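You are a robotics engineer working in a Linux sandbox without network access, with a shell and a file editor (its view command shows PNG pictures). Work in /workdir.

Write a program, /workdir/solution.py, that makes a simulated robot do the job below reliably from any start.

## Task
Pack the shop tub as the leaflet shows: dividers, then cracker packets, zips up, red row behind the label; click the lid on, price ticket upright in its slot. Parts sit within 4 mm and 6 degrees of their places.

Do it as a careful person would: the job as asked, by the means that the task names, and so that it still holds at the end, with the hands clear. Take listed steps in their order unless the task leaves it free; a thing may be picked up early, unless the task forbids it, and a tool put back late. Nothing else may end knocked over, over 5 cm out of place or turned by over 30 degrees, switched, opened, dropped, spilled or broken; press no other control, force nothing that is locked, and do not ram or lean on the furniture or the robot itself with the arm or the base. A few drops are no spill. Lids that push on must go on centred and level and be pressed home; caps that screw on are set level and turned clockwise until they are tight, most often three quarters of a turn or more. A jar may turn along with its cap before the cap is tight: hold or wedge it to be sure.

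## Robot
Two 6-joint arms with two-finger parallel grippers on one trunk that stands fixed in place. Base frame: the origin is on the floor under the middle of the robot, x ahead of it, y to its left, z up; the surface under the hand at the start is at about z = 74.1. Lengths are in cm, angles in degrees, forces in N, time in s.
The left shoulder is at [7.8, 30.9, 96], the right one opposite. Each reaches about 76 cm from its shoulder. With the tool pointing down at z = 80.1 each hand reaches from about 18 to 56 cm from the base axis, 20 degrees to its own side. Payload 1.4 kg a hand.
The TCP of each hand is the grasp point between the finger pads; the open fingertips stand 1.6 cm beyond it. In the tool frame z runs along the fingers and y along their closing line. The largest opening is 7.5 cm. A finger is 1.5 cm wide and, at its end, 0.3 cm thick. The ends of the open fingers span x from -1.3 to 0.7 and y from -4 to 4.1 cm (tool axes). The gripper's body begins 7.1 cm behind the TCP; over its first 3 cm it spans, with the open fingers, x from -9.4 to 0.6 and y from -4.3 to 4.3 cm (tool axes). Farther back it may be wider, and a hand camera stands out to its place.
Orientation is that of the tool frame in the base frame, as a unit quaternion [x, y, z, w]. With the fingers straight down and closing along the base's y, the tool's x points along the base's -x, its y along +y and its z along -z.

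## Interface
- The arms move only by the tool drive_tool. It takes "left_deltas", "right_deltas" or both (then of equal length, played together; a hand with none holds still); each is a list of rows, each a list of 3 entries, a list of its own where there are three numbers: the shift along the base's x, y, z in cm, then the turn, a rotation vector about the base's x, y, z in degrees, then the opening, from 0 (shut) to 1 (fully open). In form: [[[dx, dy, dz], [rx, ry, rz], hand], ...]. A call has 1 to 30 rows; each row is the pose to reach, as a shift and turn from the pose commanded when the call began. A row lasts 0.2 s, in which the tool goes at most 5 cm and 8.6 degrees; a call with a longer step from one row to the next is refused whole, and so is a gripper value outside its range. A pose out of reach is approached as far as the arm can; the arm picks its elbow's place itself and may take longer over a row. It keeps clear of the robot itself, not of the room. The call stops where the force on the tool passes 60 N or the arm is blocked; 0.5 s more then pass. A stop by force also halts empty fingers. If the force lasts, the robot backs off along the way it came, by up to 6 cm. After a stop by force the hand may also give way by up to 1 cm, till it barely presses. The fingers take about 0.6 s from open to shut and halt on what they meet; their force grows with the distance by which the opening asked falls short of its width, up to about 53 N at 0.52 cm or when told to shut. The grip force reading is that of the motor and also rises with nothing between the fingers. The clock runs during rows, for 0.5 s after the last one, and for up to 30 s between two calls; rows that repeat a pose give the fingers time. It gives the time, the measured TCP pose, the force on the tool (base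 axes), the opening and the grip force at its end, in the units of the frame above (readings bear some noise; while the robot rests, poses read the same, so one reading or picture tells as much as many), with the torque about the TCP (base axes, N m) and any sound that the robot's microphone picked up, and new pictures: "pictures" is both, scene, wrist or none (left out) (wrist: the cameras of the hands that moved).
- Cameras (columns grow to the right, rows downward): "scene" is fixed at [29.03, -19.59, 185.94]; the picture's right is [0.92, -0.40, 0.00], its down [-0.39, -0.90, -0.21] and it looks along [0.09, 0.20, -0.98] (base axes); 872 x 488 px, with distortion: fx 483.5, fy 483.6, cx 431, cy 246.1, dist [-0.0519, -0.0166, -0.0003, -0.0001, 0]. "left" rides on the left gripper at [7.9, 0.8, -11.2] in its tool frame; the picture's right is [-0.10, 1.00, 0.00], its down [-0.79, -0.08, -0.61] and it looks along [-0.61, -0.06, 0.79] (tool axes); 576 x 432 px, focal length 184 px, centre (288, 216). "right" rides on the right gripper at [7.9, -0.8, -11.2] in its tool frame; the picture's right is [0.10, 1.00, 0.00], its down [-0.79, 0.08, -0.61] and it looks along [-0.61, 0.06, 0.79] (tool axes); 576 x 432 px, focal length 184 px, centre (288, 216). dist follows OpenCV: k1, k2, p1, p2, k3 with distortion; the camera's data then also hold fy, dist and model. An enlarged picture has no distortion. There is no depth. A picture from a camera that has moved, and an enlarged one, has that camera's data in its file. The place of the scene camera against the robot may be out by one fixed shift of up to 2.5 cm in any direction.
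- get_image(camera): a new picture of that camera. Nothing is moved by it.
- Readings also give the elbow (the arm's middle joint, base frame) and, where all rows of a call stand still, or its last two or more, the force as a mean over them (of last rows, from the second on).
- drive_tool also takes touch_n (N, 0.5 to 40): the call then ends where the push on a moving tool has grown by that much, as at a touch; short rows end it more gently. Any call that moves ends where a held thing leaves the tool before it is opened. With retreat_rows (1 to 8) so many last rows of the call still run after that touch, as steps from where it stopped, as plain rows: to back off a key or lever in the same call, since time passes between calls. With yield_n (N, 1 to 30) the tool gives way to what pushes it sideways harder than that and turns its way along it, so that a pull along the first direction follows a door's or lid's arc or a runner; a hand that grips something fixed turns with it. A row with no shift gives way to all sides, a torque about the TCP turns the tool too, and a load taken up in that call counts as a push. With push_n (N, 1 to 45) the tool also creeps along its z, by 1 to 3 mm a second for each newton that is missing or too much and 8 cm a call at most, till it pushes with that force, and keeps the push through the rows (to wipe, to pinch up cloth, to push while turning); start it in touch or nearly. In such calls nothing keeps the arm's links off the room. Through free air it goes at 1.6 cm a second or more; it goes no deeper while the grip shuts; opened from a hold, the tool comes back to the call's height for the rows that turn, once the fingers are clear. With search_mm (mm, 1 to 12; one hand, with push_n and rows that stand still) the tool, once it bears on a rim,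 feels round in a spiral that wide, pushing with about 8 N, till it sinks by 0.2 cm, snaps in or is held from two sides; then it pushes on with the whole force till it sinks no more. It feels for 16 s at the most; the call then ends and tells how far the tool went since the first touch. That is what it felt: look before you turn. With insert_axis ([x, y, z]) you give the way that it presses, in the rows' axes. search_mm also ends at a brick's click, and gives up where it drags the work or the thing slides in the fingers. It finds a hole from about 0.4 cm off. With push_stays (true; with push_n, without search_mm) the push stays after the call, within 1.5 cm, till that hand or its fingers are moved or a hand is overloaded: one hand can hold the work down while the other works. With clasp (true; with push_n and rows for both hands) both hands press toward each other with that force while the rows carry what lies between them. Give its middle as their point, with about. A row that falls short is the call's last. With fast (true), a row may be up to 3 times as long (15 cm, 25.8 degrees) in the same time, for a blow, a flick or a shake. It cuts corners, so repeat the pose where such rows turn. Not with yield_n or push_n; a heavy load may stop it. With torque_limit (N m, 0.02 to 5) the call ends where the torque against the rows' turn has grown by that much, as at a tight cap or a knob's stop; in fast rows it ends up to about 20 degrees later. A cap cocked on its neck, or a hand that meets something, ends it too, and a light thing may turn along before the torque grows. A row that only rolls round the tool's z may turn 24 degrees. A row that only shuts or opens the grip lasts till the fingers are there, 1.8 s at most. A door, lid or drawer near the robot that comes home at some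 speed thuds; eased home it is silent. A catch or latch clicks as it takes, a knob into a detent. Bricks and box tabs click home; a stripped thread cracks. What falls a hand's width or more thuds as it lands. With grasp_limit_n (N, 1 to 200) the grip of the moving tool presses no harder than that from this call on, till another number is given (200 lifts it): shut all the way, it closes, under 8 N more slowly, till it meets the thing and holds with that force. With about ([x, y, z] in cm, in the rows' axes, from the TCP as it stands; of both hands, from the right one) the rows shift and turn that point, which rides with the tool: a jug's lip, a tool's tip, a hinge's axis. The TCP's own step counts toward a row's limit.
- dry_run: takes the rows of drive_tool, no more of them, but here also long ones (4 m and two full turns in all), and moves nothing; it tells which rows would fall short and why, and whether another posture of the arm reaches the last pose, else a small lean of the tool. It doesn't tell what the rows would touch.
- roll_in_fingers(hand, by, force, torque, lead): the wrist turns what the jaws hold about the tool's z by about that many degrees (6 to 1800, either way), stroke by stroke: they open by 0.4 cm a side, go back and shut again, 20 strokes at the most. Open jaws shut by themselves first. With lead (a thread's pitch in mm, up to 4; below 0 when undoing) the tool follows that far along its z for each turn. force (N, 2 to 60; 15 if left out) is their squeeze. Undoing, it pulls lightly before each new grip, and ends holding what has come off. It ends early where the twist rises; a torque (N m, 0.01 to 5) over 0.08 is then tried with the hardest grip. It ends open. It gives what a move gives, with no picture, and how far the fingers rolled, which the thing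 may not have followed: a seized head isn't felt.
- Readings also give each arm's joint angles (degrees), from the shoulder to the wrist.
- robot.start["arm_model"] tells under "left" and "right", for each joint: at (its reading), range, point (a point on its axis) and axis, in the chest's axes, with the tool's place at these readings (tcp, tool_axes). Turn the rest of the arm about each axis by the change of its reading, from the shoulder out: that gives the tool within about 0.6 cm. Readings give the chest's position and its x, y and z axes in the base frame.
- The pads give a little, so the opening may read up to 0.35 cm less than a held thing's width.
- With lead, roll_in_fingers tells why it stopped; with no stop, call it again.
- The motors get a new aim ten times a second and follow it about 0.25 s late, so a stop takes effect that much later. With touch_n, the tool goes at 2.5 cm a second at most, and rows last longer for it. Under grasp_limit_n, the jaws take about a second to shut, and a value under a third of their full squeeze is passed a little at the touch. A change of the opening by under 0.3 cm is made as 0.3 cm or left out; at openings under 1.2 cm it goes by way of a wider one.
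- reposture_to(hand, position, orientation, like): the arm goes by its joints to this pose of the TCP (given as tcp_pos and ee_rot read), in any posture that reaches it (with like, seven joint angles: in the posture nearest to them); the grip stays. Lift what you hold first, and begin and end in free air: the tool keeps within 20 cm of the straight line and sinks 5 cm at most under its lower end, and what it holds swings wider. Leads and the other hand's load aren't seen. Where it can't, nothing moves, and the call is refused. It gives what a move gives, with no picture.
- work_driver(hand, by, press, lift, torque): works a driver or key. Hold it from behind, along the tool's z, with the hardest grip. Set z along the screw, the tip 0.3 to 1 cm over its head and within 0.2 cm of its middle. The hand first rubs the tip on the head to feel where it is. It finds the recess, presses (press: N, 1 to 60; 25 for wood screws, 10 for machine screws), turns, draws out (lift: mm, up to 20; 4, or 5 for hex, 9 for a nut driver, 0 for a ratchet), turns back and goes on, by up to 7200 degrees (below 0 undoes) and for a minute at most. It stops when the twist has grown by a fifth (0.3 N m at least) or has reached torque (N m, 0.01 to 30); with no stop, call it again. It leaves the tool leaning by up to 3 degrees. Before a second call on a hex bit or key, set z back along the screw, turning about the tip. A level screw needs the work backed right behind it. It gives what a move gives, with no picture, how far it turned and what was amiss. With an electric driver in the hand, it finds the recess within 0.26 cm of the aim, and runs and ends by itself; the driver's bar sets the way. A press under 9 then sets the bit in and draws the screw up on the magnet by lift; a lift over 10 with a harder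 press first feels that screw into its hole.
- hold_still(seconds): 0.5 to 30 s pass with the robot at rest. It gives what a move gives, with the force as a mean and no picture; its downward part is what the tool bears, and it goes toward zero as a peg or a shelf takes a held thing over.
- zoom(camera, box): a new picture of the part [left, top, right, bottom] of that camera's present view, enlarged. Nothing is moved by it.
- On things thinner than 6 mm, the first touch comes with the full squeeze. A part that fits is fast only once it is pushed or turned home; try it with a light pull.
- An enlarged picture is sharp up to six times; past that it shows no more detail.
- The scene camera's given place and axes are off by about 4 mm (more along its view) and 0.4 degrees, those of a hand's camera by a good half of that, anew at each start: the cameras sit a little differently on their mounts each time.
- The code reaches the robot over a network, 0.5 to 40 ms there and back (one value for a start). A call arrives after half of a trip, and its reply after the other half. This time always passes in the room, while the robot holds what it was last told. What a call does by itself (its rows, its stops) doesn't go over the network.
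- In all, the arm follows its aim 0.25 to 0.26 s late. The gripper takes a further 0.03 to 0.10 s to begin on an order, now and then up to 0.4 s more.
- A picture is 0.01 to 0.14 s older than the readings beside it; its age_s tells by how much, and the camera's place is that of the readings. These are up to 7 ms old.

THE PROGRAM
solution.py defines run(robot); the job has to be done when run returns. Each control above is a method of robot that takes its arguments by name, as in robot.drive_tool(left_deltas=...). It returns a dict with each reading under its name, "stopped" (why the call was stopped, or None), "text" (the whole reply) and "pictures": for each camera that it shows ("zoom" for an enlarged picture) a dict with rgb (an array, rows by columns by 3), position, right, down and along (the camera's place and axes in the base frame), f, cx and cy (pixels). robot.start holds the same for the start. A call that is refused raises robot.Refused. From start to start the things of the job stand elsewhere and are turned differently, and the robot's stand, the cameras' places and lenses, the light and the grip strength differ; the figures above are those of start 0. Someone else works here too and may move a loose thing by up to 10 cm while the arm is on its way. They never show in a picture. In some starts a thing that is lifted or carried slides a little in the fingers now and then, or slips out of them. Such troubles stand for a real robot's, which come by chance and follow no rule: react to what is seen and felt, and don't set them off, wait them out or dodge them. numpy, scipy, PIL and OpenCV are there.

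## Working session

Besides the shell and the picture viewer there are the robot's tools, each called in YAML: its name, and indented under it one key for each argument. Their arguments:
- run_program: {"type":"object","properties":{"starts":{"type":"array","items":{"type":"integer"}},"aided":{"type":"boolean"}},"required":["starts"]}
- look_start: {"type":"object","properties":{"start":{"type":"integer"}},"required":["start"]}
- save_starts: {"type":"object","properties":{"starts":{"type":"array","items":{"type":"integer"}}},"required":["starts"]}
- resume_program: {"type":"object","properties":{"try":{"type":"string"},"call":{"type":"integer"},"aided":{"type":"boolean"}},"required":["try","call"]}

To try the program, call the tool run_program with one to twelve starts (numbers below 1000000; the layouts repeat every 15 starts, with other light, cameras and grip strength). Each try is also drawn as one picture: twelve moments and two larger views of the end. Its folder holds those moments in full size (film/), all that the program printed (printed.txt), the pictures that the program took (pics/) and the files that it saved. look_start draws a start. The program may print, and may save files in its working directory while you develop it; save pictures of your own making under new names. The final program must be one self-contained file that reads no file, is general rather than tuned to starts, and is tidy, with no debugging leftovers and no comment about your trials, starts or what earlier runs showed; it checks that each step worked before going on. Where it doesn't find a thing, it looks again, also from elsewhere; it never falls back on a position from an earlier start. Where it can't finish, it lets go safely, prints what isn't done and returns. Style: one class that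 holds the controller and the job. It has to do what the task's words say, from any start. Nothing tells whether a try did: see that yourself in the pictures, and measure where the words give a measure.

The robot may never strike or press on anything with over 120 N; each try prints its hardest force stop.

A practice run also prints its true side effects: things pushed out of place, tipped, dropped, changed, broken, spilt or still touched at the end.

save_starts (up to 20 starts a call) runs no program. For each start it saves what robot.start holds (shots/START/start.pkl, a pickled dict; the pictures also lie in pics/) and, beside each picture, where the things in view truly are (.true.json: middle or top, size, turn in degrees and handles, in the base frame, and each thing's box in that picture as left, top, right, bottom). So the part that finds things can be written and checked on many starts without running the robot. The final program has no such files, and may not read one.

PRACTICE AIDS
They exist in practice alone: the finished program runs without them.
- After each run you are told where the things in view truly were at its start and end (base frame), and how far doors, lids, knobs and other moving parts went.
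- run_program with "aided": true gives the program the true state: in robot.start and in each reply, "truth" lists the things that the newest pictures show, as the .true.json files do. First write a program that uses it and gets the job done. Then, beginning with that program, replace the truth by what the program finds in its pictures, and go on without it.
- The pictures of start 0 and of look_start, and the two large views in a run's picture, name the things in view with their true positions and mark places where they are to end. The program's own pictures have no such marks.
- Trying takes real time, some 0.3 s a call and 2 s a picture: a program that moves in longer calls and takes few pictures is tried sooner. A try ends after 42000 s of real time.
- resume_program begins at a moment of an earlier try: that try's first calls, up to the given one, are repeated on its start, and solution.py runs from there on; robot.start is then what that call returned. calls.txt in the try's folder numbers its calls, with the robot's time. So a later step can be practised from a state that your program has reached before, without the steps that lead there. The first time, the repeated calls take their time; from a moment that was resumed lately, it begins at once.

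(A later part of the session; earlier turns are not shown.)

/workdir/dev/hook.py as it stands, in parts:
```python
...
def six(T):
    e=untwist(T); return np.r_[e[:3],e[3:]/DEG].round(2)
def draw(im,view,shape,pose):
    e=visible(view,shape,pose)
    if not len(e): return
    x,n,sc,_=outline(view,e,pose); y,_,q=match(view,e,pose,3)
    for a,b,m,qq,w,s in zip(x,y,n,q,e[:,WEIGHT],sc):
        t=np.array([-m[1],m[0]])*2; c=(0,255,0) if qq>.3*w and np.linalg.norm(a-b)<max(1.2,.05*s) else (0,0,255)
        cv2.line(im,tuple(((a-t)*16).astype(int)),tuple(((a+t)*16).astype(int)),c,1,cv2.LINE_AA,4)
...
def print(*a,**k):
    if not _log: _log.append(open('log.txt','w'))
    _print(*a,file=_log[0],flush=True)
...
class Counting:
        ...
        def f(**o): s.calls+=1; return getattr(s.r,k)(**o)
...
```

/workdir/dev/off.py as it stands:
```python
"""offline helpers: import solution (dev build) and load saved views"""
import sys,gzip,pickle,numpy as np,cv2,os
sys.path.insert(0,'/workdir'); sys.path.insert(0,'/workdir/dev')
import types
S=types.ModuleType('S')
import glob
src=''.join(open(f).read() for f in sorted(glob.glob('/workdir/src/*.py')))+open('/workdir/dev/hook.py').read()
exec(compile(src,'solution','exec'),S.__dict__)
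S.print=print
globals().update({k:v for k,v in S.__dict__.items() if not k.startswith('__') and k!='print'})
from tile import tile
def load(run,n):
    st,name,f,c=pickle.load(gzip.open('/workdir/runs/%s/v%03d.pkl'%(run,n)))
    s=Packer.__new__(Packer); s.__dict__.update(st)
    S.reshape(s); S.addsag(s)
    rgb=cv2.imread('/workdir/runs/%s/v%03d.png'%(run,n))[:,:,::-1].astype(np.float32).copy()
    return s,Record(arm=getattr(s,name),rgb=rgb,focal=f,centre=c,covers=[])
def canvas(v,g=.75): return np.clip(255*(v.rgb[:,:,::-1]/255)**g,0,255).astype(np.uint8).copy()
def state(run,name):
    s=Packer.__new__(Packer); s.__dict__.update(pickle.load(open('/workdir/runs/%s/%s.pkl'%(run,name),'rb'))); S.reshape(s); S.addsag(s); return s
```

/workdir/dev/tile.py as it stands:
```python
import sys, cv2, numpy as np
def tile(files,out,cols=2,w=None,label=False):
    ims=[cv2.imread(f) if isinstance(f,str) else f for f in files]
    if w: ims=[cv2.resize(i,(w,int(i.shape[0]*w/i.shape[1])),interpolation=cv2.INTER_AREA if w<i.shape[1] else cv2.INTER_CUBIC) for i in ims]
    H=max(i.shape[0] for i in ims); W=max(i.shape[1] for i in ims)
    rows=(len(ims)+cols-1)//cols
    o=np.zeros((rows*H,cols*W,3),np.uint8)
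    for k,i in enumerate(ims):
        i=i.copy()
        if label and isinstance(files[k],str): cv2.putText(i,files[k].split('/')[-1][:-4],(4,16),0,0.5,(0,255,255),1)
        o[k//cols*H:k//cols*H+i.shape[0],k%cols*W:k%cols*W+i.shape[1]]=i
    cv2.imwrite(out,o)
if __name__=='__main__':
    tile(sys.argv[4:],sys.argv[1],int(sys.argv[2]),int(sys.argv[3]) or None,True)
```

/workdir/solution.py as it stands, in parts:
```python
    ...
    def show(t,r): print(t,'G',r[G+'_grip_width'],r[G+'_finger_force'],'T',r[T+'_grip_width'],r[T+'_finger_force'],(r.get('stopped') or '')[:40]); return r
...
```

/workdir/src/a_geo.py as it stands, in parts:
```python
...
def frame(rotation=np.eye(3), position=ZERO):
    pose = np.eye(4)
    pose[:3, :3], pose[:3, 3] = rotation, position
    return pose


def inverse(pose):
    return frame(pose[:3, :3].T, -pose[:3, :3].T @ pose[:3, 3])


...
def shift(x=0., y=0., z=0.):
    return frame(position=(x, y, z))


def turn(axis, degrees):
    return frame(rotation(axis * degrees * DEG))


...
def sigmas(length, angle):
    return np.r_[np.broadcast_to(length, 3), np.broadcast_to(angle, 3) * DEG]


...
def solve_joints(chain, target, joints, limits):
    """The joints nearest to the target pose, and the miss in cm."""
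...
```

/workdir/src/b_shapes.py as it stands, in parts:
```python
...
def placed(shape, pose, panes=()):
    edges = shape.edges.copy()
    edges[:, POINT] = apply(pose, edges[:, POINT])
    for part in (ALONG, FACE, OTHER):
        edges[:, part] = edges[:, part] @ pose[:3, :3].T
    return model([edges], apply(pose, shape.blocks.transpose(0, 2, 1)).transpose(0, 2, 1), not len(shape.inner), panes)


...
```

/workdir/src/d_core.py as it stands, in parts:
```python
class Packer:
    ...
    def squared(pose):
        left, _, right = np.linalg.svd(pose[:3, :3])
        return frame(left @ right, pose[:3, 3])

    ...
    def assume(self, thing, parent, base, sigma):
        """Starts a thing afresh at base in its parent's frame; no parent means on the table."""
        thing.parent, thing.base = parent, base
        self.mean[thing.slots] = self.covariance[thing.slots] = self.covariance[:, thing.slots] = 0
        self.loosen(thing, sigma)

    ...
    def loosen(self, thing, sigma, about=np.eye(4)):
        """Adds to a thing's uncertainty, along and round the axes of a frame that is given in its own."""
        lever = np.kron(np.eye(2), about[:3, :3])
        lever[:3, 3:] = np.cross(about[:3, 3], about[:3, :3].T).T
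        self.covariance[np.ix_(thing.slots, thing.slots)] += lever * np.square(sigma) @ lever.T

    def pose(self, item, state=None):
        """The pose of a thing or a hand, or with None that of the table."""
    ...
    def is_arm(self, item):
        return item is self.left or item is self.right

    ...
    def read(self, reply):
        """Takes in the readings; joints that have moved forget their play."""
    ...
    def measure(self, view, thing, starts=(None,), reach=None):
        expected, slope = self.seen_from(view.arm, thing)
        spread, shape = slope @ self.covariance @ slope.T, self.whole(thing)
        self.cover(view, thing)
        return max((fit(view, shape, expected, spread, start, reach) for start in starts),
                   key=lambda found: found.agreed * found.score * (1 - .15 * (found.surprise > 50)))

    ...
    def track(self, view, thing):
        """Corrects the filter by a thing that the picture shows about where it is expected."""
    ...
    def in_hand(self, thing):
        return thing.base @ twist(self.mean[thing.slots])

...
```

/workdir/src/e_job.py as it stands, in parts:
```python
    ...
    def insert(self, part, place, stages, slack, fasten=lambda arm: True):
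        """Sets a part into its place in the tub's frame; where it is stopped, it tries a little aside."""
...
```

View /tmp/a.png

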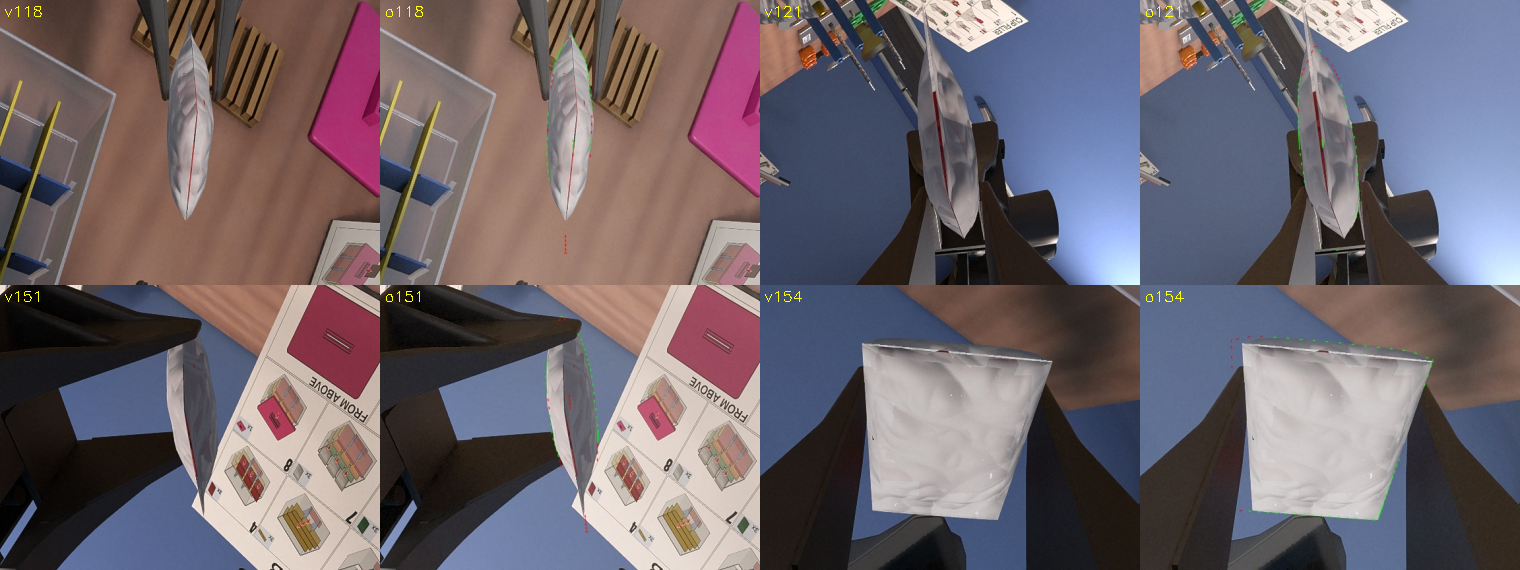

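```bash
cd /workdir && grep -n "def packet_model" -A22 src/b_shapes.py; grep -n "PACKET =" -A1 src/*.py; cd runs/093_start167; python3 ../../dev/tile.py /tmp/a.png 4 380 o116.jpg o120.jpg o122.jpg o149.jpg o153.jpg o155.jpg o145.jpg o141.jpg
```

```text
121:def packet_model():
122-    """A pillow: wherever its skin turns away from the eye, it shows greyer than what lies behind."""
123-    width, half, height = PACKET.width, PACKET.half, PACKET.height
124-    edges = []
125-    for face, corners in enumerate(SKIN.simplices):
126-        for k, other in enumerate(SKIN.neighbors[face]):
127-            normals, (start, end) = SKIN.equations[[face, other], :3], SKIN.points[np.delete(corners, k)]
128-            over_hollow = abs(start[1] - end[1]) > .1 and max(start[2], end[2]) > 7
129-            if face < other and normals[0] @ normals[1] < .999 and not over_hollow:
130-                edges.append(edge(start, end, normals[0], 'grey', normals[1], rough=.09, step=.35))
131-    edges += [edge((u, 0, 7.2), (u, 0, 8.3), np.sign(u) * U, 'grey', np.sign(v) * V, rough=.09, step=.3)
132-              for u, v, _ in SKIN.points[:4]]
133-    return model(edges, [(-2.2, 2.2, -half, half, 0, 6.4), (-width, width, -.4, .4, 0, height)], True)
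134-
135-
136-def tub_model():
137-    length, width, edges, walls = 9.33, 5.845, [], []
138-    for side in (-1, 1):
139-        for w, weight in ((9.546, 1.), (.15, .5)):
140-            edges.append(edge((-9, side * width, w), (9, side * width, w), V, 'pale', bar=.2, weight=weight))
141-            edges.append(edge((side * length, -5.5, w), (side * length, 5.5, w), U, 'pale', bar=.2, weight=weight))
142-        edges.append(edge((side * 4.18, -6, 1.2), (side * 4.18, -6, 3.5), side * U, 'red', step=.3))
143-        edges.append(edge((-3.9, -6, 2.35 + side * 1.45), (3.9, -6, 2.35 + side * 1.45), side * W, 'red'))
src/b_shapes.py:17:PACKET = Record(width=2.7, half=1.01, height=8.48,
src/b_shapes.py-18-                skin=[(2.76, .03, 8.38), (2.63, .03, -.16), (2.08, .41, -.05), (0, .48, -.04), (2.17, .72, 1.15),
```

View /tmp/a.png

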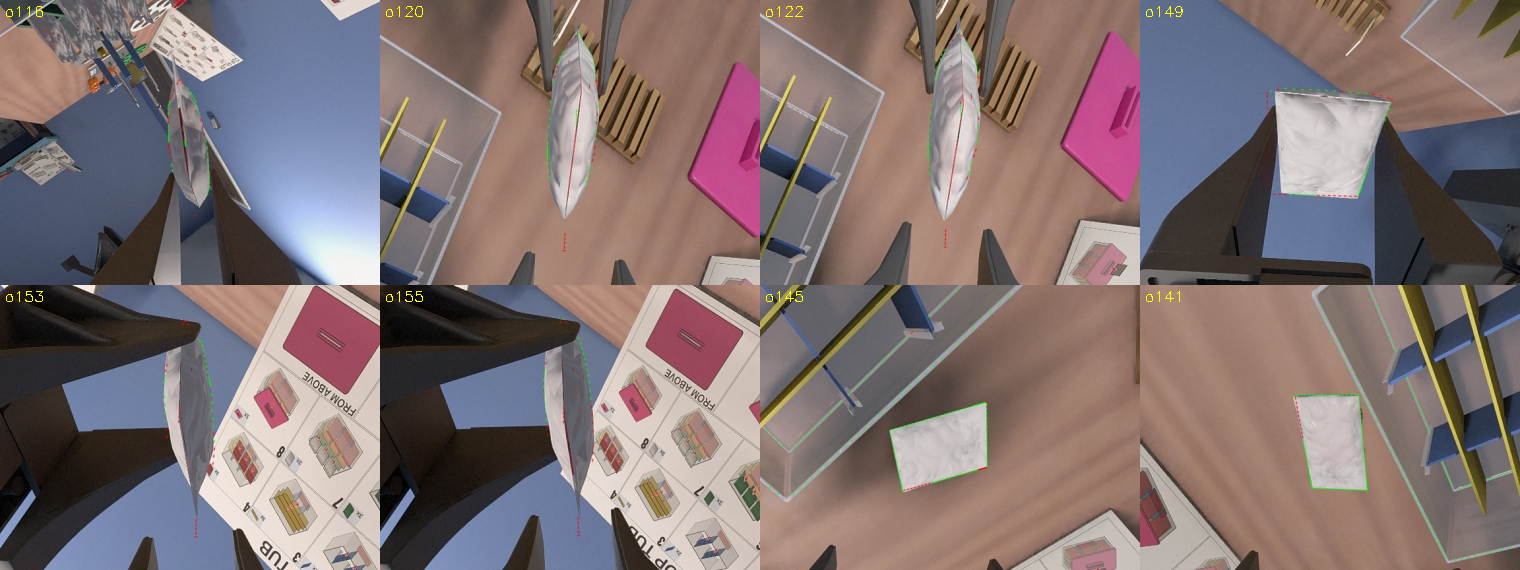

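resume_program:
  try: "093_start167"
  call: 373

```text
start 167: the program ran to its end; ended at 821 s after 4 calls; force stops 0; side effects: none; picture: runs/098_start167/film.png
truly, at the start (base frame, cm): shop tub middle [53.9, -7.1, 79.5], turned -110.0 degrees; red cracker packet middle [47.9, -34.3, 79.5], turned -65.0 degrees; red cracker packet middle [53.6, -24.0, 79.5], turned -65.0 degrees; red cracker packet middle [46.5, -42.4, 79.5], turned -65.0 degrees; orange cracker packet middle [40.7, -30.2, 79.5], turned -65.0 degrees; orange cracker packet middle [59.4, -36.3, 79.5], turned -65.0 degrees; orange cracker packet middle [52.2, -32.2, 79.5], turned -65.0 degrees; green cracker packet middle [49.3, -26.1, 79.5], turned -65.0 degrees; green cracker packet middle [43.6, -36.3, 79.5], turned -65.0 degrees; green cracker packet middle [55.1, -38.3, 79.5], turned -65.0 degrees; white cracker packet middle [56.5, -30.2, 79.5], turned -65.0 degrees; white cracker packet middle [45.0, -28.1, 79.5], turned -65.0 degrees; white cracker packet middle [50.8, -40.4, 79.5], turned -65.0 degrees; short divider middle [48.8, 22.9, 78.0], turned -97.0 degrees; short divider middle [51.2, 22.6, 78.0], turned -97.0 degrees; long divider middle [53.7, 22.3, 78.0], turned -97.0 degrees
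truly, at the end (base frame, cm): shop tub middle [37.6, -1.4, 79.5], turned -91.0 degrees; red cracker packet middle [47.9, -34.3, 79.5], turned -65.0 degrees; red cracker packet middle [53.6, -24.0, 79.5], turned -65.0 degrees; red cracker packet middle [52.1, -1.9, 75.8], turned 76.0 degrees; orange cracker packet middle [40.7, -30.2, 79.5], turned -65.0 degrees; orange cracker packet middle [59.4, -36.3, 79.5], turned -65.0 degrees; orange cracker packet middle [52.2, -32.2, 79.5], turned -65.0 degrees; green cracker packet middle [49.3, -26.1, 79.5], turned -65.0 degrees; green cracker packet middle [43.6, -36.3, 79.5], turned -65.0 degrees; green cracker packet middle [55.1, -38.3, 79.5], turned -65.0 degrees; white cracker packet middle [56.5, -30.2, 79.5], turned -65.0 degrees; white cracker packet middle [45.0, -28.1, 79.5], turned -65.0 degrees; white cracker packet middle [50.8, -40.4, 79.5], turned -65.0 degrees; short divider middle [37.5, -4.4, 77.8], turned -1.0 degrees; short divider middle [37.6, 1.7, 77.8], turned -1.0 degrees; long divider middle [40.4, -1.4, 77.8], turned -91.0 degrees
start G 4.75 3.5 T 2.42 0.0 
G 4.63 G 4.75 4.3 T 2.42 0.1 
T 0.00 G 5.05 8.5 T 0.02 55.8 
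T 0.00 G 5.08 6.1 T 0.02 55.8 
G 6.15 G 6.17 0.1 T 0.0 43.2 stopped in row 2 (left hand): the held t
```

resume_program:
  try: "093_start175"
  call: 603

```text
start 175: the program ran to its end; ended at 1329 s after 4 calls; force stops 0; side effects: shop bag orange is still touched; picture: runs/099_start175/film.png
truly, at the start (base frame, cm): shop tub middle [55.3, -2.6, 79.5], turned -88.0 degrees; red cracker packet middle [49.8, -26.5, 79.5], turned -92.0 degrees; red cracker packet middle [59.4, -20.2, 79.5], turned -92.0 degrees; red cracker packet middle [44.9, -33.0, 79.5], turned -92.0 degrees; orange cracker packet middle [45.4, -19.7, 79.5], turned -92.0 degrees; orange cracker packet middle [58.9, -33.5, 79.5], turned -92.0 degrees; orange cracker packet middle [54.5, -26.7, 79.5], turned -92.0 degrees; green cracker packet middle [54.7, -20.1, 79.5], turned -92.0 degrees; green cracker packet middle [45.2, -26.4, 79.5], turned -92.0 degrees; green cracker packet middle [54.3, -33.3, 79.5], turned -92.0 degrees; white cracker packet middle [59.2, -26.8, 79.5], turned -92.0 degrees; white cracker packet middle [50.1, -19.9, 79.5], turned -92.0 degrees; white cracker packet middle [49.6, -33.1, 79.5], turned -92.0 degrees; short divider middle [45.1, 32.4, 77.9], turned -76.0 degrees; short divider middle [47.5, 33.0, 77.9], turned -76.0 degrees; long divider middle [49.8, 33.5, 77.9], turned -76.0 degrees
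truly, at the end (base frame, cm): shop tub middle [39.1, -1.4, 79.5], turned -90.0 degrees; red cracker packet middle [34.8, -1.3, 79.3], turned -90.0 degrees; red cracker packet middle [34.9, 4.6, 79.3], turned -90.0 degrees; red cracker packet middle [34.8, -7.3, 79.3], turned -90.0 degrees; orange cracker packet middle [37.8, -7.4, 79.3], turned -90.0 degrees; orange cracker packet middle [45.7, 0.7, 97.4], turned 23.0 degrees; orange cracker packet middle [37.8, -1.6, 79.3], turned -90.0 degrees; green cracker packet middle [54.7, -20.1, 79.5], turned -92.0 degrees; green cracker packet middle [45.2, -26.4, 79.5], turned -92.0 degrees; green cracker packet middle [54.3, -33.3, 79.5], turned -92.0 degrees; white cracker packet middle [59.2, -26.8, 79.5], turned -92.0 degrees; white cracker packet middle [50.1, -19.9, 79.5], turned -92.0 degrees; white cracker packet middle [49.6, -33.1, 79.5], turned -92.0 degrees; short divider middle [39.1, -4.4, 77.8], turned 0.0 degrees; short divider middle [39.1, 1.5, 77.8], turned 0.0 degrees; long divider middle [41.9, -1.5, 77.8], turned -90.0 degrees
start G 4.61 2.5 T 2.39 0.1 
G 4.49 G 4.61 3.1 T 2.39 0.0 
T 0.00 G 4.89 7.0 T 0.08 26.2 
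T 0.00 G 4.9 8.9 T 0.08 26.7 
G 6.01 G 6.01 0.1 T 0.08 26.6
```

resume_program:
  try: "093_start165"
  call: 495

```text
start 165: the program ran to its end; ended at 914 s after 4 calls; force stops 0; side effects: shop bag white is still touched; picture: runs/100_start165/film.png
truly, at the start (base frame, cm): shop tub middle [52.2, 3.5, 78.8], turned -78.0 degrees; red cracker packet middle [49.8, -26.6, 78.8], turned -62.0 degrees; red cracker packet middle [55.0, -16.4, 78.8], turned -62.0 degrees; red cracker packet middle [48.8, -34.6, 78.8], turned -62.0 degrees; orange cracker packet middle [42.7, -22.9, 78.8], turned -62.0 degrees; orange cracker packet middle [61.1, -28.1, 78.8], turned -62.0 degrees; orange cracker packet middle [53.9, -24.4, 78.8], turned -62.0 degrees; green cracker packet middle [50.9, -18.6, 78.8], turned -62.0 degrees; green cracker packet middle [45.7, -28.7, 78.8], turned -62.0 degrees; green cracker packet middle [57.0, -30.3, 78.8], turned -62.0 degrees; white cracker packet middle [58.0, -22.3, 78.8], turned -62.0 degrees; white cracker packet middle [46.8, -20.8, 78.8], turned -62.0 degrees; white cracker packet middle [52.9, -32.4, 78.8], turned -62.0 degrees; short divider middle [42.7, 33.9, 77.2], turned -127.0 degrees; short divider middle [44.6, 32.5, 77.2], turned -127.0 degrees; long divider middle [46.5, 31.0, 77.2], turned -127.0 degrees
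truly, at the end (base frame, cm): shop tub middle [38.0, -0.8, 78.8], turned -89.0 degrees; red cracker packet middle [33.9, -0.9, 78.6], turned -89.0 degrees; red cracker packet middle [33.8, 5.0, 78.6], turned -89.0 degrees; red cracker packet middle [34.1, -6.8, 78.6], turned 91.0 degrees; orange cracker packet middle [36.8, -6.6, 78.6], turned -89.0 degrees; orange cracker packet middle [36.5, 5.0, 78.6], turned 91.0 degrees; orange cracker packet middle [36.6, -0.7, 78.6], turned -89.0 degrees; green cracker packet middle [39.4, -0.9, 78.6], turned -89.0 degrees; green cracker packet middle [39.6, -6.8, 78.6], turned -90.0 degrees; green cracker packet middle [39.5, 5.0, 78.6], turned 91.0 degrees; white cracker packet middle [58.0, -22.3, 78.8], turned -62.0 degrees; white cracker packet middle [45.0, 0.3, 96.1], turned 88.0 degrees; white cracker packet middle [52.9, -32.4, 78.8], turned -62.0 degrees; short divider middle [38.1, -3.7, 77.0], turned -179.0 degrees; short divider middle [38.1, 2.2, 77.0], turned -179.0 degrees; long divider middle [40.8, -0.7, 77.0], turned 90.0 degrees
start G 1.82 6.4 T 2.39 0.0 
G 1.70 G 1.82 5.7 T 2.39 0.0 
T 0.00 G 1.82 5.0 T 0.11 8.0 
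T 0.00 G 1.82 5.3 T 0.11 7.6 
G 3.22 G 3.23 0.1 T 0.11 8.0
```

```bash
cd /workdir && sed -n 1,120p src/b_shapes.py | grep -nE "def |EMPTY|POINT|skin|SKIN" ; grep -n "def placed" -A14 src/b_shapes.py; grep -n "def model" -A8 src/b_shapes.py; grep -n "def edge" -A16 src/b_shapes.py; grep -n "EMPTY" src/a_geo.py; for r in 161 165 167 175; do echo $r; grep -E "^  v.* packet|w 2\.[34][0-9]* F|grasp_limit_n': [24]}" runs/093_start$r/log.txt | awk '/grasp_limit/{n=9; print $1,$2, "HOLD", $0 ~ /: 2}/ ? "face":"seam"} /^  v/ && n>2 {n--; printf "%s%s:%s/%s ",$1,$2,$8,$10; if(n==2) print ""}'; done
```

```text
12:POINT, ALONG, FACE, OTHER = (slice(k, k + 3) for k in (0, 3, 6, 9))
18:                skin=[(2.76, .03, 8.38), (2.63, .03, -.16), (2.08, .41, -.05), (0, .48, -.04), (2.17, .72, 1.15),
20:SKIN = ConvexHull([(end * u, side * v, w) for u, v, w in PACKET.skin for end in (-1, 1) for side in (-1, 1)])
29:def edge(start, end, face, tint, other=ZERO, bar=0., weight=1., radius=0., rough=.05, step=.5):
39:def model(edges=(), blocks=(), convex=False, panes=()):
46:def placed(shape, pose, panes=()):
48:    edges[:, POINT] = apply(pose, edges[:, POINT])
54:def joined(*shapes):
58:def plate_model(length, height, tint, tops, bottoms, notches=(), upright=True):
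73:def long_model(upright=True):
78:def short_model(upright=True):
83:def ticket_model(upright=True):
94:def rack_model():
105:def tray_model():
46:def placed(shape, pose, panes=()):
47-    edges = shape.edges.copy()
48-    edges[:, POINT] = apply(pose, edges[:, POINT])
49-    for part in (ALONG, FACE, OTHER):
50-        edges[:, part] = edges[:, part] @ pose[:3, :3].T
51-    return model([edges], apply(pose, shape.blocks.transpose(0, 2, 1)).transpose(0, 2, 1), not len(shape.inner), panes)
52-
53-
54-def joined(*shapes):
55-    return model([shape.edges for shape in shapes], np.vstack([shape.blocks for shape in shapes]))
56-
57-
58-def plate_model(length, height, tint, tops, bottoms, notches=(), upright=True):
59-    """Of an upright plate the top shows as a lit bar; else it is an outline like the other sides."""
60-    half, edges = PLATE.half, []
39:def model(edges=(), blocks=(), convex=False, panes=()):
40-    """Edge samples, blocks (u0, u1, v0, v1, w0, w1) that hide what lies behind, and panes that do not."""
41-    blocks, panes = (np.sort(np.array(boxes, float).reshape(-1, 3, 2), axis=2) for boxes in (blocks, panes))
42-    return Record(edges=np.vstack([np.zeros((0, 17)), *edges]), blocks=blocks, inner=blocks[:0] if convex else blocks,
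43-                  solids=np.vstack([blocks, panes]))
44-
45-
46-def placed(shape, pose, panes=()):
47-    edges = shape.edges.copy()
29:def edge(start, end, face, tint, other=ZERO, bar=0., weight=1., radius=0., rough=.05, step=.5):
30-    """Samples of an edge whose tint falls toward face; with other, only where it is an outline."""
31-    start, end = np.array(start, float), np.array(end, float)
32-    length = np.linalg.norm(end - start)
33-    count = max(1, round(length / step))
34-    points = start + (end - start) * ((np.arange(count) + .5) / count)[:, None]
35-    rest = np.r_[(end - start) / length, face, other, list(TINTS).index(tint), bar, weight, radius, rough]
36-    return np.c_[points, np.tile(rest, (count, 1))]
37-
38-
39-def model(edges=(), blocks=(), convex=False, panes=()):
40-    """Edge samples, blocks (u0, u1, v0, v1, w0, w1) that hide what lies behind, and panes that do not."""
41-    blocks, panes = (np.sort(np.array(boxes, float).reshape(-1, 3, 2), axis=2) for boxes in (blocks, panes))
42-    return Record(edges=np.vstack([np.zeros((0, 17)), *edges]), blocks=blocks, inner=blocks[:0] if convex else blocks,
43-                  solids=np.vstack([blocks, panes]))
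44-
45-
24:OPEN, EMPTY, TIP, TIP_CORNERS = 7.5, .025, 1.6, np.array([-1.3, .7])
161
t739.8 l HOLD seam
v148l:0.96/63 v149l:0.95/63 v150r:0.55/21 v151l:0.96/64 v152r:0.57/31 v153l:0.97/63 v154r:0.67/33 
165
t879.7 r HOLD face
v212r:0.80/20 v213r:0.76/19 v214l:0.75/41 v215r:0.76/19 v216l:0.80/43 v217r:0.73/18 v218l:0.83/46 
t1188.6 r HOLD seam
v265r:0.95/59 v266r:0.92/57 v267l:0.46/21 v268r:0.92/56 v269l:0.52/24 v270r:0.92/56 v271l:0.57/26 
167
t566.4 l HOLD face
v116l:0.81/42 v117l:0.72/37 v118r:0.81/39 v119l:0.78/40 v120r:0.78/45 v121l:0.80/42 v122r:0.82/41 
t787.4 r HOLD seam
v149r:0.73/42 v150r:0.80/45 v151l:0.71/37 v152r:0.83/47 v153l:0.60/28 v154r:0.84/47 v155l:0.53/21 
t1141.4 l HOLD seam
v199l:0.84/55 v200l:0.80/51 v201r:0.22/12 v202l:0.80/50 v203r:0.12/6 v204l:0.79/51 v205r:0.13/6 
175
t892.9 r HOLD seam
v205r:0.70/63 v206r:0.79/71 v207r:0.74/67 v220l:0.90/52 v221l:0.93/63 v236l:0.62/55 v237l:0.82/74 
t1293.0 l HOLD seam
v239l:0.58/30 v240l:0.51/27 v241r:0.66/29 v242l:0.48/25 v243r:0.51/18 v244l:0.50/27 v245r:0.68/32 
```

```bash
cd /workdir/runs && python3 ../dev/tile.py /tmp/a.png 4 380 093_start161/o153.jpg 093_start161/o154.jpg 093_start165/o270.jpg 093_start165/o271.jpg 093_start167/o204.jpg 093_start167/o205.jpg 093_start175/o244.jpg 093_start175/o245.jpg 093_start165/o217.jpg 093_start165/o218.jpg
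```

```text
(no output)
```

View /tmp/a.png

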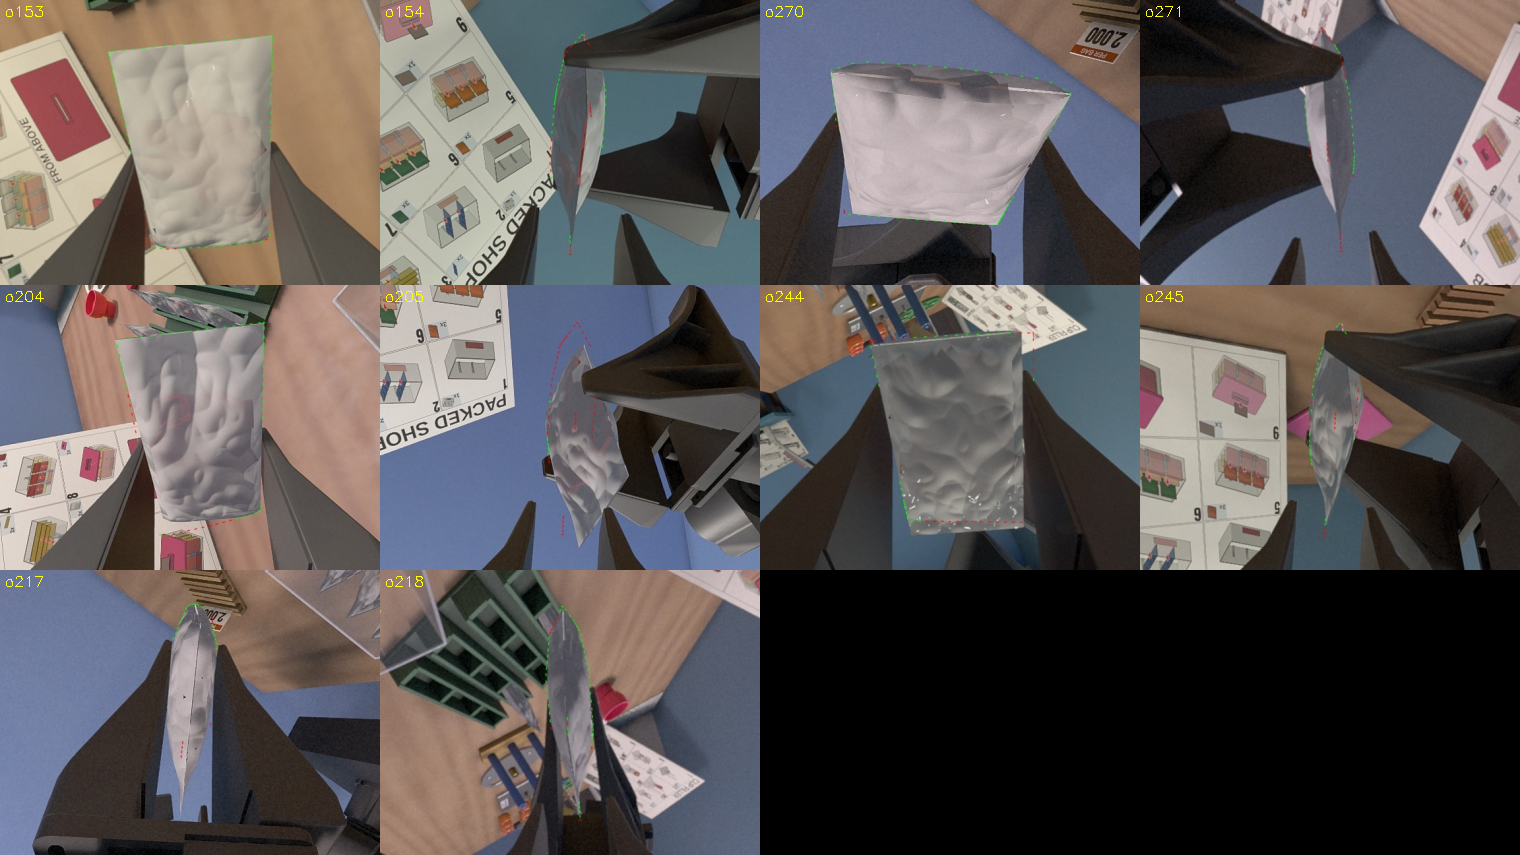

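```bash
cd /workdir && cat > dev/sq.py <<'E'
from off import *
import itertools
def chain(run,first,K,flip=False,show=None):
    s,v=load(run,first); part=next(t for t in s.things if s.is_arm(t.parent))
    if flip: part.base=part.base@shift(z=3.9)@turn(V,180)@shift(z=-3.9); s.loosen(part,sigmas(.4,0))
    part.shape=placed(part.shapes[1],np.diag([*K,1])); out=[]
    for n in range(first,first+7):
        o,v=load(run,n); v.arm=getattr(s,v.arm.name)
        rep={}
        for a in o.arms:
            rep[a.name+'_joint angles']=np.insert(a.joints,2,0); rep[a.name+'_grip_width']=a.width; rep[a.name+'_wrist_force']=a.force
            from scipy.spatial.transform import Rotation as R
            rep[a.name+'_ee_rot']=R.from_matrix(a.reading[:3,:3]).as_quat(); rep[a.name+'_tcp_pos']=a.reading[:3,3]
        s.read(rep); ok=s.track(v,part); f=s.measure(v,part); out.append((f.score,f.agreed))
        if show is not None and n>=first+5:
            im=canvas(v); draw(im,v,part.shape,f.pose); show.append('/tmp/q%d.jpg'%len(show)); cv2.imwrite(show[-1],im)
    out=np.array(out)
    return part.parent.width/(1+s.mean[0]),out[:,0].round(2),(out[:,0]*out[:,1]).sum().round(),six(part.grasp@s.in_hand(part)@part.grasp@inverse(part.grasp))
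CASES=[('093_start161',148),('093_start165',265),('093_start167',149),('093_start167',199),('093_start175',239)]
if __name__=='__main__':
  for run,n in CASES[int(sys.argv[1])::2]:
    for k in (1,.96,.92,.88,.84): print(run,n,k,*chain(run,n,(k,1,1)),flush=True)
E
grep -n "JOINTS =" src/*.py; cd dev; (python3 sq.py 0 > /tmp/s0 & python3 sq.py 1 > /tmp/s1; wait); cat /tmp/s0 /tmp/s1 | sed -E 's/093_start//; s/(\.[0-9]{2})[0-9]+/\1/g; s/ +/ /g'
```

```text
161 148 1 5.04 [0.96 0.95 0.52 0.96 0.57 0.96 0.66] 291.0 [-0.02 0.51 -0.28 2.99 -0.11 -1.92]
161 148 0.96 5.04 [0.94 0.97 0.59 0.96 0.56 0.96 0.62] 312.0 [-0.01 0.28 -0.12 1.49 0.02 -0.44]
161 148 0.92 5.04 [0.92 0.88 0.76 0.83 0.62 0.82 0.66] 288.0 [ 0.02 -0.04 -0.02 1.2 -0.18 -0.49]
161 148 0.88 5.04 [0.79 0.78 0. 0.78 0.3 0.78 0.68] 242.0 [ 0.04 -0.13 0.19 0.37 -0.14 -0.53]
161 148 0.84 5.04 [0.66 0.73 0.01 0.72 0.03 0.72 0.06] 180.0 [-0.19 -0.39 0.36 6.32 1.8 3.91]
167 149 1 4.80 [0.73 0.8 0.72 0.83 0.6 0.84 0.52] 200.0 [ 0.04 0.23 0.21 0.69 1.3 -0.48]
167 149 0.96 4.80 [0.78 0.76 0.73 0.77 0.7 0.76 0.58] 211.0 [ 0. 0.07 0.07 0.13 0.97 -0.65]
167 149 0.92 4.80 [0.78 0.79 0.74 0.78 0.63 0.78 0.57] 237.0 [-0.04 0.05 0.06 0.02 0.72 -0.12]
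167 149 0.88 4.80 [0.9 0.9 0.79 0.88 0.68 0.88 0.66] 342.0 [ 0.02 -0.11 0.02 -0.87 -0.51 0.52]
167 149 0.84 4.80 [1. 0.99 0.51 0.99 0.54 0.99 0.61] 391.0 [ 0.03 -0.45 -0.71 -2.48 0.79 -3.14]
175 239 1 4.74 [0.58 0.51 0.66 0.48 0.6 0.5 0.67] 115.0 [ 0.14 0.26 0.03 -0.58 0.04 7.28]
175 239 0.96 4.74 [0.65 0.63 0.63 0.56 0.66 0.57 0.54] 129.0 [ 0.16 0.2 0.16 -1.99 -1.76 5.81]
175 239 0.92 4.74 [0.7 0.66 0.74 0.65 0.78 0.67 0.82] 174.0 [ 0.01 0.13 0.05 -4.53 -0.45 0.6 ]
175 239 0.88 4.74 [0.76 0.76 0.7 0.74 0.7 0.74 0.82] 171.0 [-0. 0.18 -0.07 -4.87 -0.11 -0.25]
175 239 0.84 4.74 [0.51 0.75 0.8 0.87 0.8 0.89 0.81] 217.0 [ 0.04 0.63 -0.41 -3.8 -0.3 -0.31]
165 265 1 5.09 [0.97 0.92 0.46 0.92 0.53 0.92 0.56] 250.0 [-0.05 0.34 0.32 0.67 1.15 -0.3 ]
165 265 0.96 5.09 [0.89 0.88 0.45 0.88 0.48 0.87 0.58] 246.0 [-0.01 0.09 -0.03 -0.23 0.6 -0.04]
165 265 0.92 5.09 [1. 1. 0.01 1. 0.48 1. 0.49] 313.0 [ 0.03 -0.16 -0.37 -1.12 -0.09 0.28]
165 265 0.88 5.09 [0.99 1. 0.49 0.99 0.01 0.99 0.51] 357.0 [ 0.09 0.24 -0.77 2.81 -0.78 1.57]
165 265 0.84 5.09 [0.57 0.68 0.12 0.75 0.06 0.8 0.05] 180.0 [ 0.11 1.17 -1.32 32.23 -0.53 0.96]
167 199 1 4.69 [0.82 0.79 0.22 0.8 0.12 0.79 0.13] 168.0 [ 0.25 0.28 -0.22 7.55 -2.89 4.88]
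167 199 0.96 4.69 [0.64 0.63 0.12 0.62 0.12 0.63 0.12] 109.0 [ 0.04 -0.01 -0.11 2.31 -0.41 2.58]
167 199 0.92 4.69 [0.7 0.66 0.12 0.66 0.11 0.66 0.12] 136.0 [ 0.05 0.23 -0.18 1.11 0.16 0.75]
167 199 0.88 4.69 [0.71 0.7 0.17 0.69 0.18 0.67 0.18] 157.0 [ 0.12 0.46 -0.02 -1.28 0.29 1.24]
167 199 0.84 4.69 [0.56 0.5 0.8 0.69 0.92 0.73 0.93] 262.0 [ 0.01 0.15 0.26 -4.46 1.12 -12.15]
```

```bash
cd /workdir/dev && cat > sq2.py <<'E'
from sq import *
for (run,n),w in list(zip(CASES,(5.04,5.09,4.80,4.69,4.74)))[int(sys.argv[1])::2]:
    for full in (5.3,5.45):
      k=w/full
      for p in (0,.25,.5):
        print(run,n,'%.2f'%k,p,*chain(run,n,(k,k**-p,k**-p))[1:],flush=True)
E
(python3 sq2.py 0 > /tmp/s0 & python3 sq2.py 1 > /tmp/s1; wait); cat /tmp/s0 /tmp/s1 | sed -E 's/093_start//; s/(\.[0-9]{2})[0-9]+/\1/g; s/ +/ /g; s/0\././g'
```

```text
161 148 .95 0 [.94 .97 .74 .94 .59 .94 .62] 324.0 [-.01 .23 -.09 1.46 .09 -.39]
161 148 .95 .25 [.93 .9 .74 .88 .58 .87 .63] 299.0 [-.02 .27 -.22 1.53 .21 -.5 ]
161 148 .95 .5 [.91 .88 .75 .89 .6 .89 .67] 299.0 [ .01 .28 -.34 .94 -.3 -.97]
161 148 .92 0 [.91 .89 .74 .88 .63 .89 .67] 302.0 [ .03 -.02 -.03 .95 -.22 -.44]
161 148 .92 .25 [.92 .82 .73 .81 .57 .81 .7 ] 277.0 [ .03 .11 -.21 1.44 -.31 -.48]
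161 148 .92 .5 [.88 .78 .49 .77 .56 .78 .7 ] 251.0 [ .05 .24 -.42 1.63 -.43 -.95]
167 149 .91 0 [.8 .88 .78 .83 .68 .81 .58] 259.0 [ .01 .18 .17 .52 -.77 .42]
167 149 .91 .25 [.93 .92 .71 .92 .66 .92 .61] 305.0 [-. .11 .13 -.51 -.51 .6 ]
167 149 .91 .5 [.99 .94 .62 .93 .52 .92 .51] 308.0 [-.01 .03 .07 -1.57 -.34 .52]
167 149 .88 0 [.9 .9 .79 .88 .68 .88 .7 ] 344.0 [ .02 -.11 .02 -.86 -.51 .53]
167 149 .88 .25 [.98 .95 .77 .99 .7 .93 .62] 376.0 [-. -.17 -.15 -1.71 -.36 -.16]
167 149 .88 .5 [1. .98 .54 1. .53 1. .56] 365.0 [-.02 -.11 -.31 -.75 -.21 .7 ]
175 239 .89 0 [.62 .59 .71 .68 .75 .65 .84] 166.0 [ .03 .26 -.01 -4.47 -.41 .11]
175 239 .89 .25 [.79 .78 .71 .76 .67 .75 .75] 171.0 [-.01 .1 -.03 -4.38 -.16 .09]
175 239 .89 .5 [.88 .87 .63 .84 .64 .86 .7 ] 199.0 [ .01 .34 -.09 -3.48 -.35 1.54]
175 239 .87 0 [.76 .82 .78 .81 .77 .8 .85] 194.0 [-.06 .32 -.11 -4.97 .22 -1.24]
175 239 .87 .25 [.39 .84 .7 .79 .74 .8 .78] 164.0 [-.05 .34 -.14 -4.31 .32 -.4 ]
175 239 .87 .5 [.49 .8 .68 .8 .63 .77 .68] 148.0 [-.04 .45 -.18 -3.54 .25 .76]
165 265 .96 0 [.89 .88 .48 .88 .48 .87 .58] 247.0 [-.01 .09 -.03 -.22 .61 -.04]
165 265 .96 .25 [.87 .87 .49 .87 .48 .86 .5 ] 242.0 [-.01 .08 -.03 -.48 .5 .02]
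165 265 .96 .5 [.9 .87 .5 .87 .48 .86 .47] 244.0 [-.01 .07 -.03 -.71 .38 .09]
165 265 .93 0 [.89 .88 .43 .88 .49 .87 .55] 253.0 [-.04 .06 -.07 -.33 .42 .23]
165 265 .93 .25 [1. .93 .47 .9 .49 .94 .56] 293.0 [-. -.02 -.17 -1. .08 .28]
165 265 .93 .5 [1. 1. .46 1. .58 1. .53] 323.0 [ .02 -.08 -.25 -1.55 -.13 .01]
167 199 .88 0 [.72 .68 .19 .69 .17 .69 .18] 158.0 [ .11 .46 -.02 -.81 .25 1.34]
167 199 .88 .25 [.71 .69 .2 .68 .21 .68 .19] 16.0 [ .11 .38 -.13 -1.38 .31 .88]
167 199 .88 .5 [.7 .69 .09 .69 .22 .68 .12] 158.0 [ .06 .16 -.36 -2.98 .69 .45]
167 199 .86 0 [.72 .68 .87 .75 .9 .75 .92] 312.0 [ .09 .2 .14 -4.06 .89 -1.77]
167 199 .86 .25 [.69 .68 .17 .67 .22 .66 .31] 16.0 [ .11 .44 -.1 -3.05 .7 -.41]
167 199 .86 .5 [.53 .6 .63 .61 .66 .64 .64] 192.0 [ .12 .26 .15 -1.62 -.23 -12.21]
```

```bash
cd /workdir && cat > solution.py <<'E'
import numpy as np
from scipy.spatial.transform import Rotation as R
D=.3
def run(robot):
    S=robot.start; G,T=('left','right') if S['left_finger_force']>S['right_finger_force'] else ('right','left')
    z=R.from_quat(S[T+'_ee_rot']).as_matrix()
    def show(t,r): print(t,'G',r[G+'_grip_width'],r[G+'_finger_force'],'T',r[T+'_grip_width'],r[T+'_finger_force'],((np.array(r[T+'_tcp_pos'])-S[T+'_tcp_pos'])@z).round(2),(r.get('stopped') or '')[:40]); return r
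    def g(a,w,d=0,**k): return show('%s %.2f'%('GT'[a==T],w),robot.drive_tool(**{a+'_deltas':[[list(d*z[:,2]),[0,0,0],w/7.5]]*2},pictures='none',**k))
    def pics():
        robot.zoom(camera=T,box=[228,130,348,220]); robot.zoom(camera=G,box=[208,170,368,290])
    w=S[G+'_grip_width']; show('start',S)
    g(T,2.4,D)
    g(G,w-.12); pics()
    g(T,0,grasp_limit_n=12); pics()
    g(G,w+1.4); pics()
E
```

```text
(no output)
```

resume_program:
  try: "093_start167"
  call: 373

```text
start 167: the program ran to its end; ended at 821 s after 10 calls; force stops 0; side effects: shop bag red is still touched; picture: runs/101_start167/film.png
truly, at the start (base frame, cm): shop tub middle [53.9, -7.1, 79.5], turned -110.0 degrees; red cracker packet middle [47.9, -34.3, 79.5], turned -65.0 degrees; red cracker packet middle [53.6, -24.0, 79.5], turned -65.0 degrees; red cracker packet middle [46.5, -42.4, 79.5], turned -65.0 degrees; orange cracker packet middle [40.7, -30.2, 79.5], turned -65.0 degrees; orange cracker packet middle [59.4, -36.3, 79.5], turned -65.0 degrees; orange cracker packet middle [52.2, -32.2, 79.5], turned -65.0 degrees; green cracker packet middle [49.3, -26.1, 79.5], turned -65.0 degrees; green cracker packet middle [43.6, -36.3, 79.5], turned -65.0 degrees; green cracker packet middle [55.1, -38.3, 79.5], turned -65.0 degrees; white cracker packet middle [56.5, -30.2, 79.5], turned -65.0 degrees; white cracker packet middle [45.0, -28.1, 79.5], turned -65.0 degrees; white cracker packet middle [50.8, -40.4, 79.5], turned -65.0 degrees; short divider middle [48.8, 22.9, 78.0], turned -97.0 degrees; short divider middle [51.2, 22.6, 78.0], turned -97.0 degrees; long divider middle [53.7, 22.3, 78.0], turned -97.0 degrees
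truly, at the end (base frame, cm): shop tub middle [37.6, -1.4, 79.5], turned -91.0 degrees; red cracker packet middle [47.9, -34.3, 79.5], turned -65.0 degrees; red cracker packet middle [53.6, -24.0, 79.5], turned -65.0 degrees; red cracker packet middle [44.2, -0.3, 97.3], turned -174.0 degrees; orange cracker packet middle [59.4, -36.3, 79.5], turned -65.0 degrees; orange cracker packet middle [52.2, -32.2, 79.5], turned -65.0 degrees; green cracker packet middle [49.3, -26.1, 79.5], turned -65.0 degrees; green cracker packet middle [43.6, -36.3, 79.5], turned -65.0 degrees; green cracker packet middle [55.1, -38.3, 79.5], turned -65.0 degrees; white cracker packet middle [56.5, -30.2, 79.5], turned -65.0 degrees; white cracker packet middle [45.0, -28.1, 79.5], turned -65.0 degrees; white cracker packet middle [50.8, -40.4, 79.5], turned -65.0 degrees; short divider middle [37.5, -4.4, 77.8], turned -1.0 degrees; short divider middle [37.6, 1.7, 77.8], turned -1.0 degrees; long divider middle [40.4, -1.4, 77.8], turned -91.0 degrees; long divider middle [37.6, -1.4, 77.8], turned -91.0 degrees
start G 4.75 3.5 T 2.42 0.0 [0. 0. 0.] 
T 2.40 G 4.75 4.3 T 2.42 0.1 [-0.02 -0.06  0.25] 
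G 4.63 G 4.75 4.1 T 2.42 0.0 [-0.02 -0.05  0.24] 
T 0.00 G 5.05 8.6 T 0.05 55.9 [-0.07 -0.04  0.28] 
G 6.15 G 6.16 0.2 T 0.05 56.2 [-0.07 -0.04  0.28]
```

```bash
cd /workdir/runs/101_start167/pics && ls *.png | head; python3 ../../../dev/tile.py /tmp/a.png 3 480 $(ls *zoom.png | sed -n '1p;3p;5p') $(ls *zoom.png | sed -n '2p;4p;6p')
```

```text
428_zoom.png
429_zoom.png
431_zoom.png
432_zoom.png
434_zoom.png
435_zoom.png
```

View /tmp/a.png

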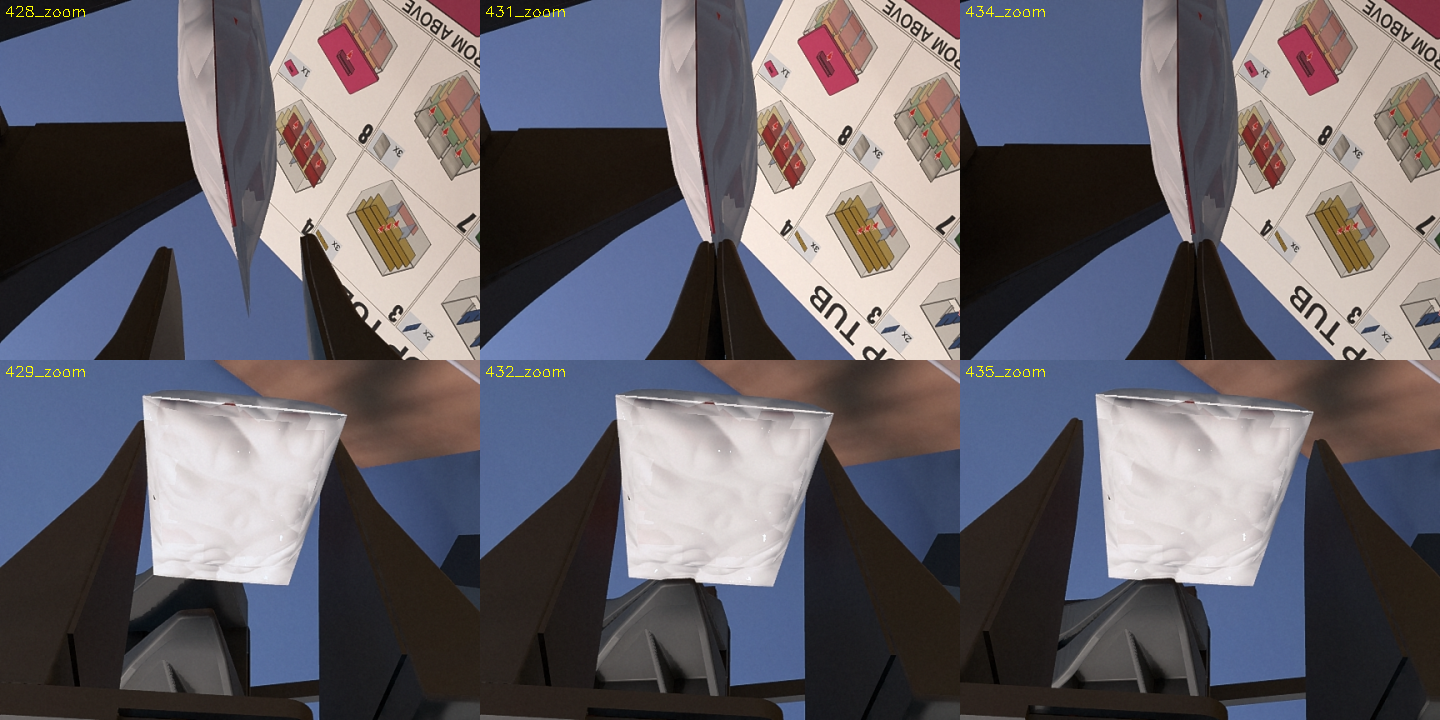

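```bash
cd /workdir/dev && cat > sq3.py <<'E'
from off import *
import json
s,v=load('093_start167',155); part=next(t for t in s.things if s.is_arm(t.parent))
s2,_=load('093_start167',156); p2=next(t for t in s2.things if s2.is_arm(t.parent)); grasp=p2.grasp; print(grasp.round(2))
def view(n,arm):
    j=json.load(open('../runs/101_start167/pics/%d_zoom.json'%n)); rgb=cv2.imread('../runs/101_start167/pics/%d_zoom.png'%n)[:,:,::-1].astype(np.float32).copy()
    return Record(arm=arm,rgb=rgb,focal=j['f'],centre=np.array([j['cx'],j['cy']])-.5,covers=[]),j
v,j=view(434,s.left); v2,j2=view(435,s.right)
eye=frame(np.array([j['right'],j['down'],j['along']]).T,j['position']); reading=s.squared(eye)@inverse(s.left.mount)
q,m=solve_joints(s.left.chain,reading@inverse(s.left.rest),s.left.joints,s.left.limits+(-9,9)); s.left.joints=q; s.left.width=.05; s.right.width=6.16
print('believed',(inverse(s.pose(part))@s.pose(s.left))[:3,3])
s.assume(part,s.left,inverse(grasp),sigmas(.4,3)); out=[]
for k in range(2):
  for vv in (v,v2):
    ok=s.track(vv,part); f=s.measure(vv,part); print(ok,round(f.score,2),round(f.agreed),(inverse(s.pose(part))@s.pose(s.left))[:3,3],six(grasp@s.in_hand(part))[3:])
    if k: im=canvas(vv); draw(im,vv,part.shape,f.pose); out.append('/tmp/q%d.jpg'%len(out)); cv2.imwrite(out[-1],im)
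os.system('python3 tile.py /tmp/a.png 2 500 '+' '.join(out))
E
python3 sq3.py
```

```text
[[-0.97  0.    0.26  0.  ]
 [ 0.    1.    0.    0.  ]
 [-0.26  0.   -0.97  9.48]
 [ 0.    0.    0.    1.  ]]
believed [ 0.14 -0.09  9.14]
True 0.6 19 [ 0.03 -0.03  9.48] [ 0.06 -0.07  0.43]
True 0.89 74 [ 0.38 -0.57  9.21] [-3.11 -1.61  0.06]
True 0.61 18 [ 0.36 -0.    9.14] [ 0.52 -1.52 -0.3 ]
True 0.89 74 [ 0.38 -0.54  9.2 ] [-3.02 -1.63 -0.25]
```

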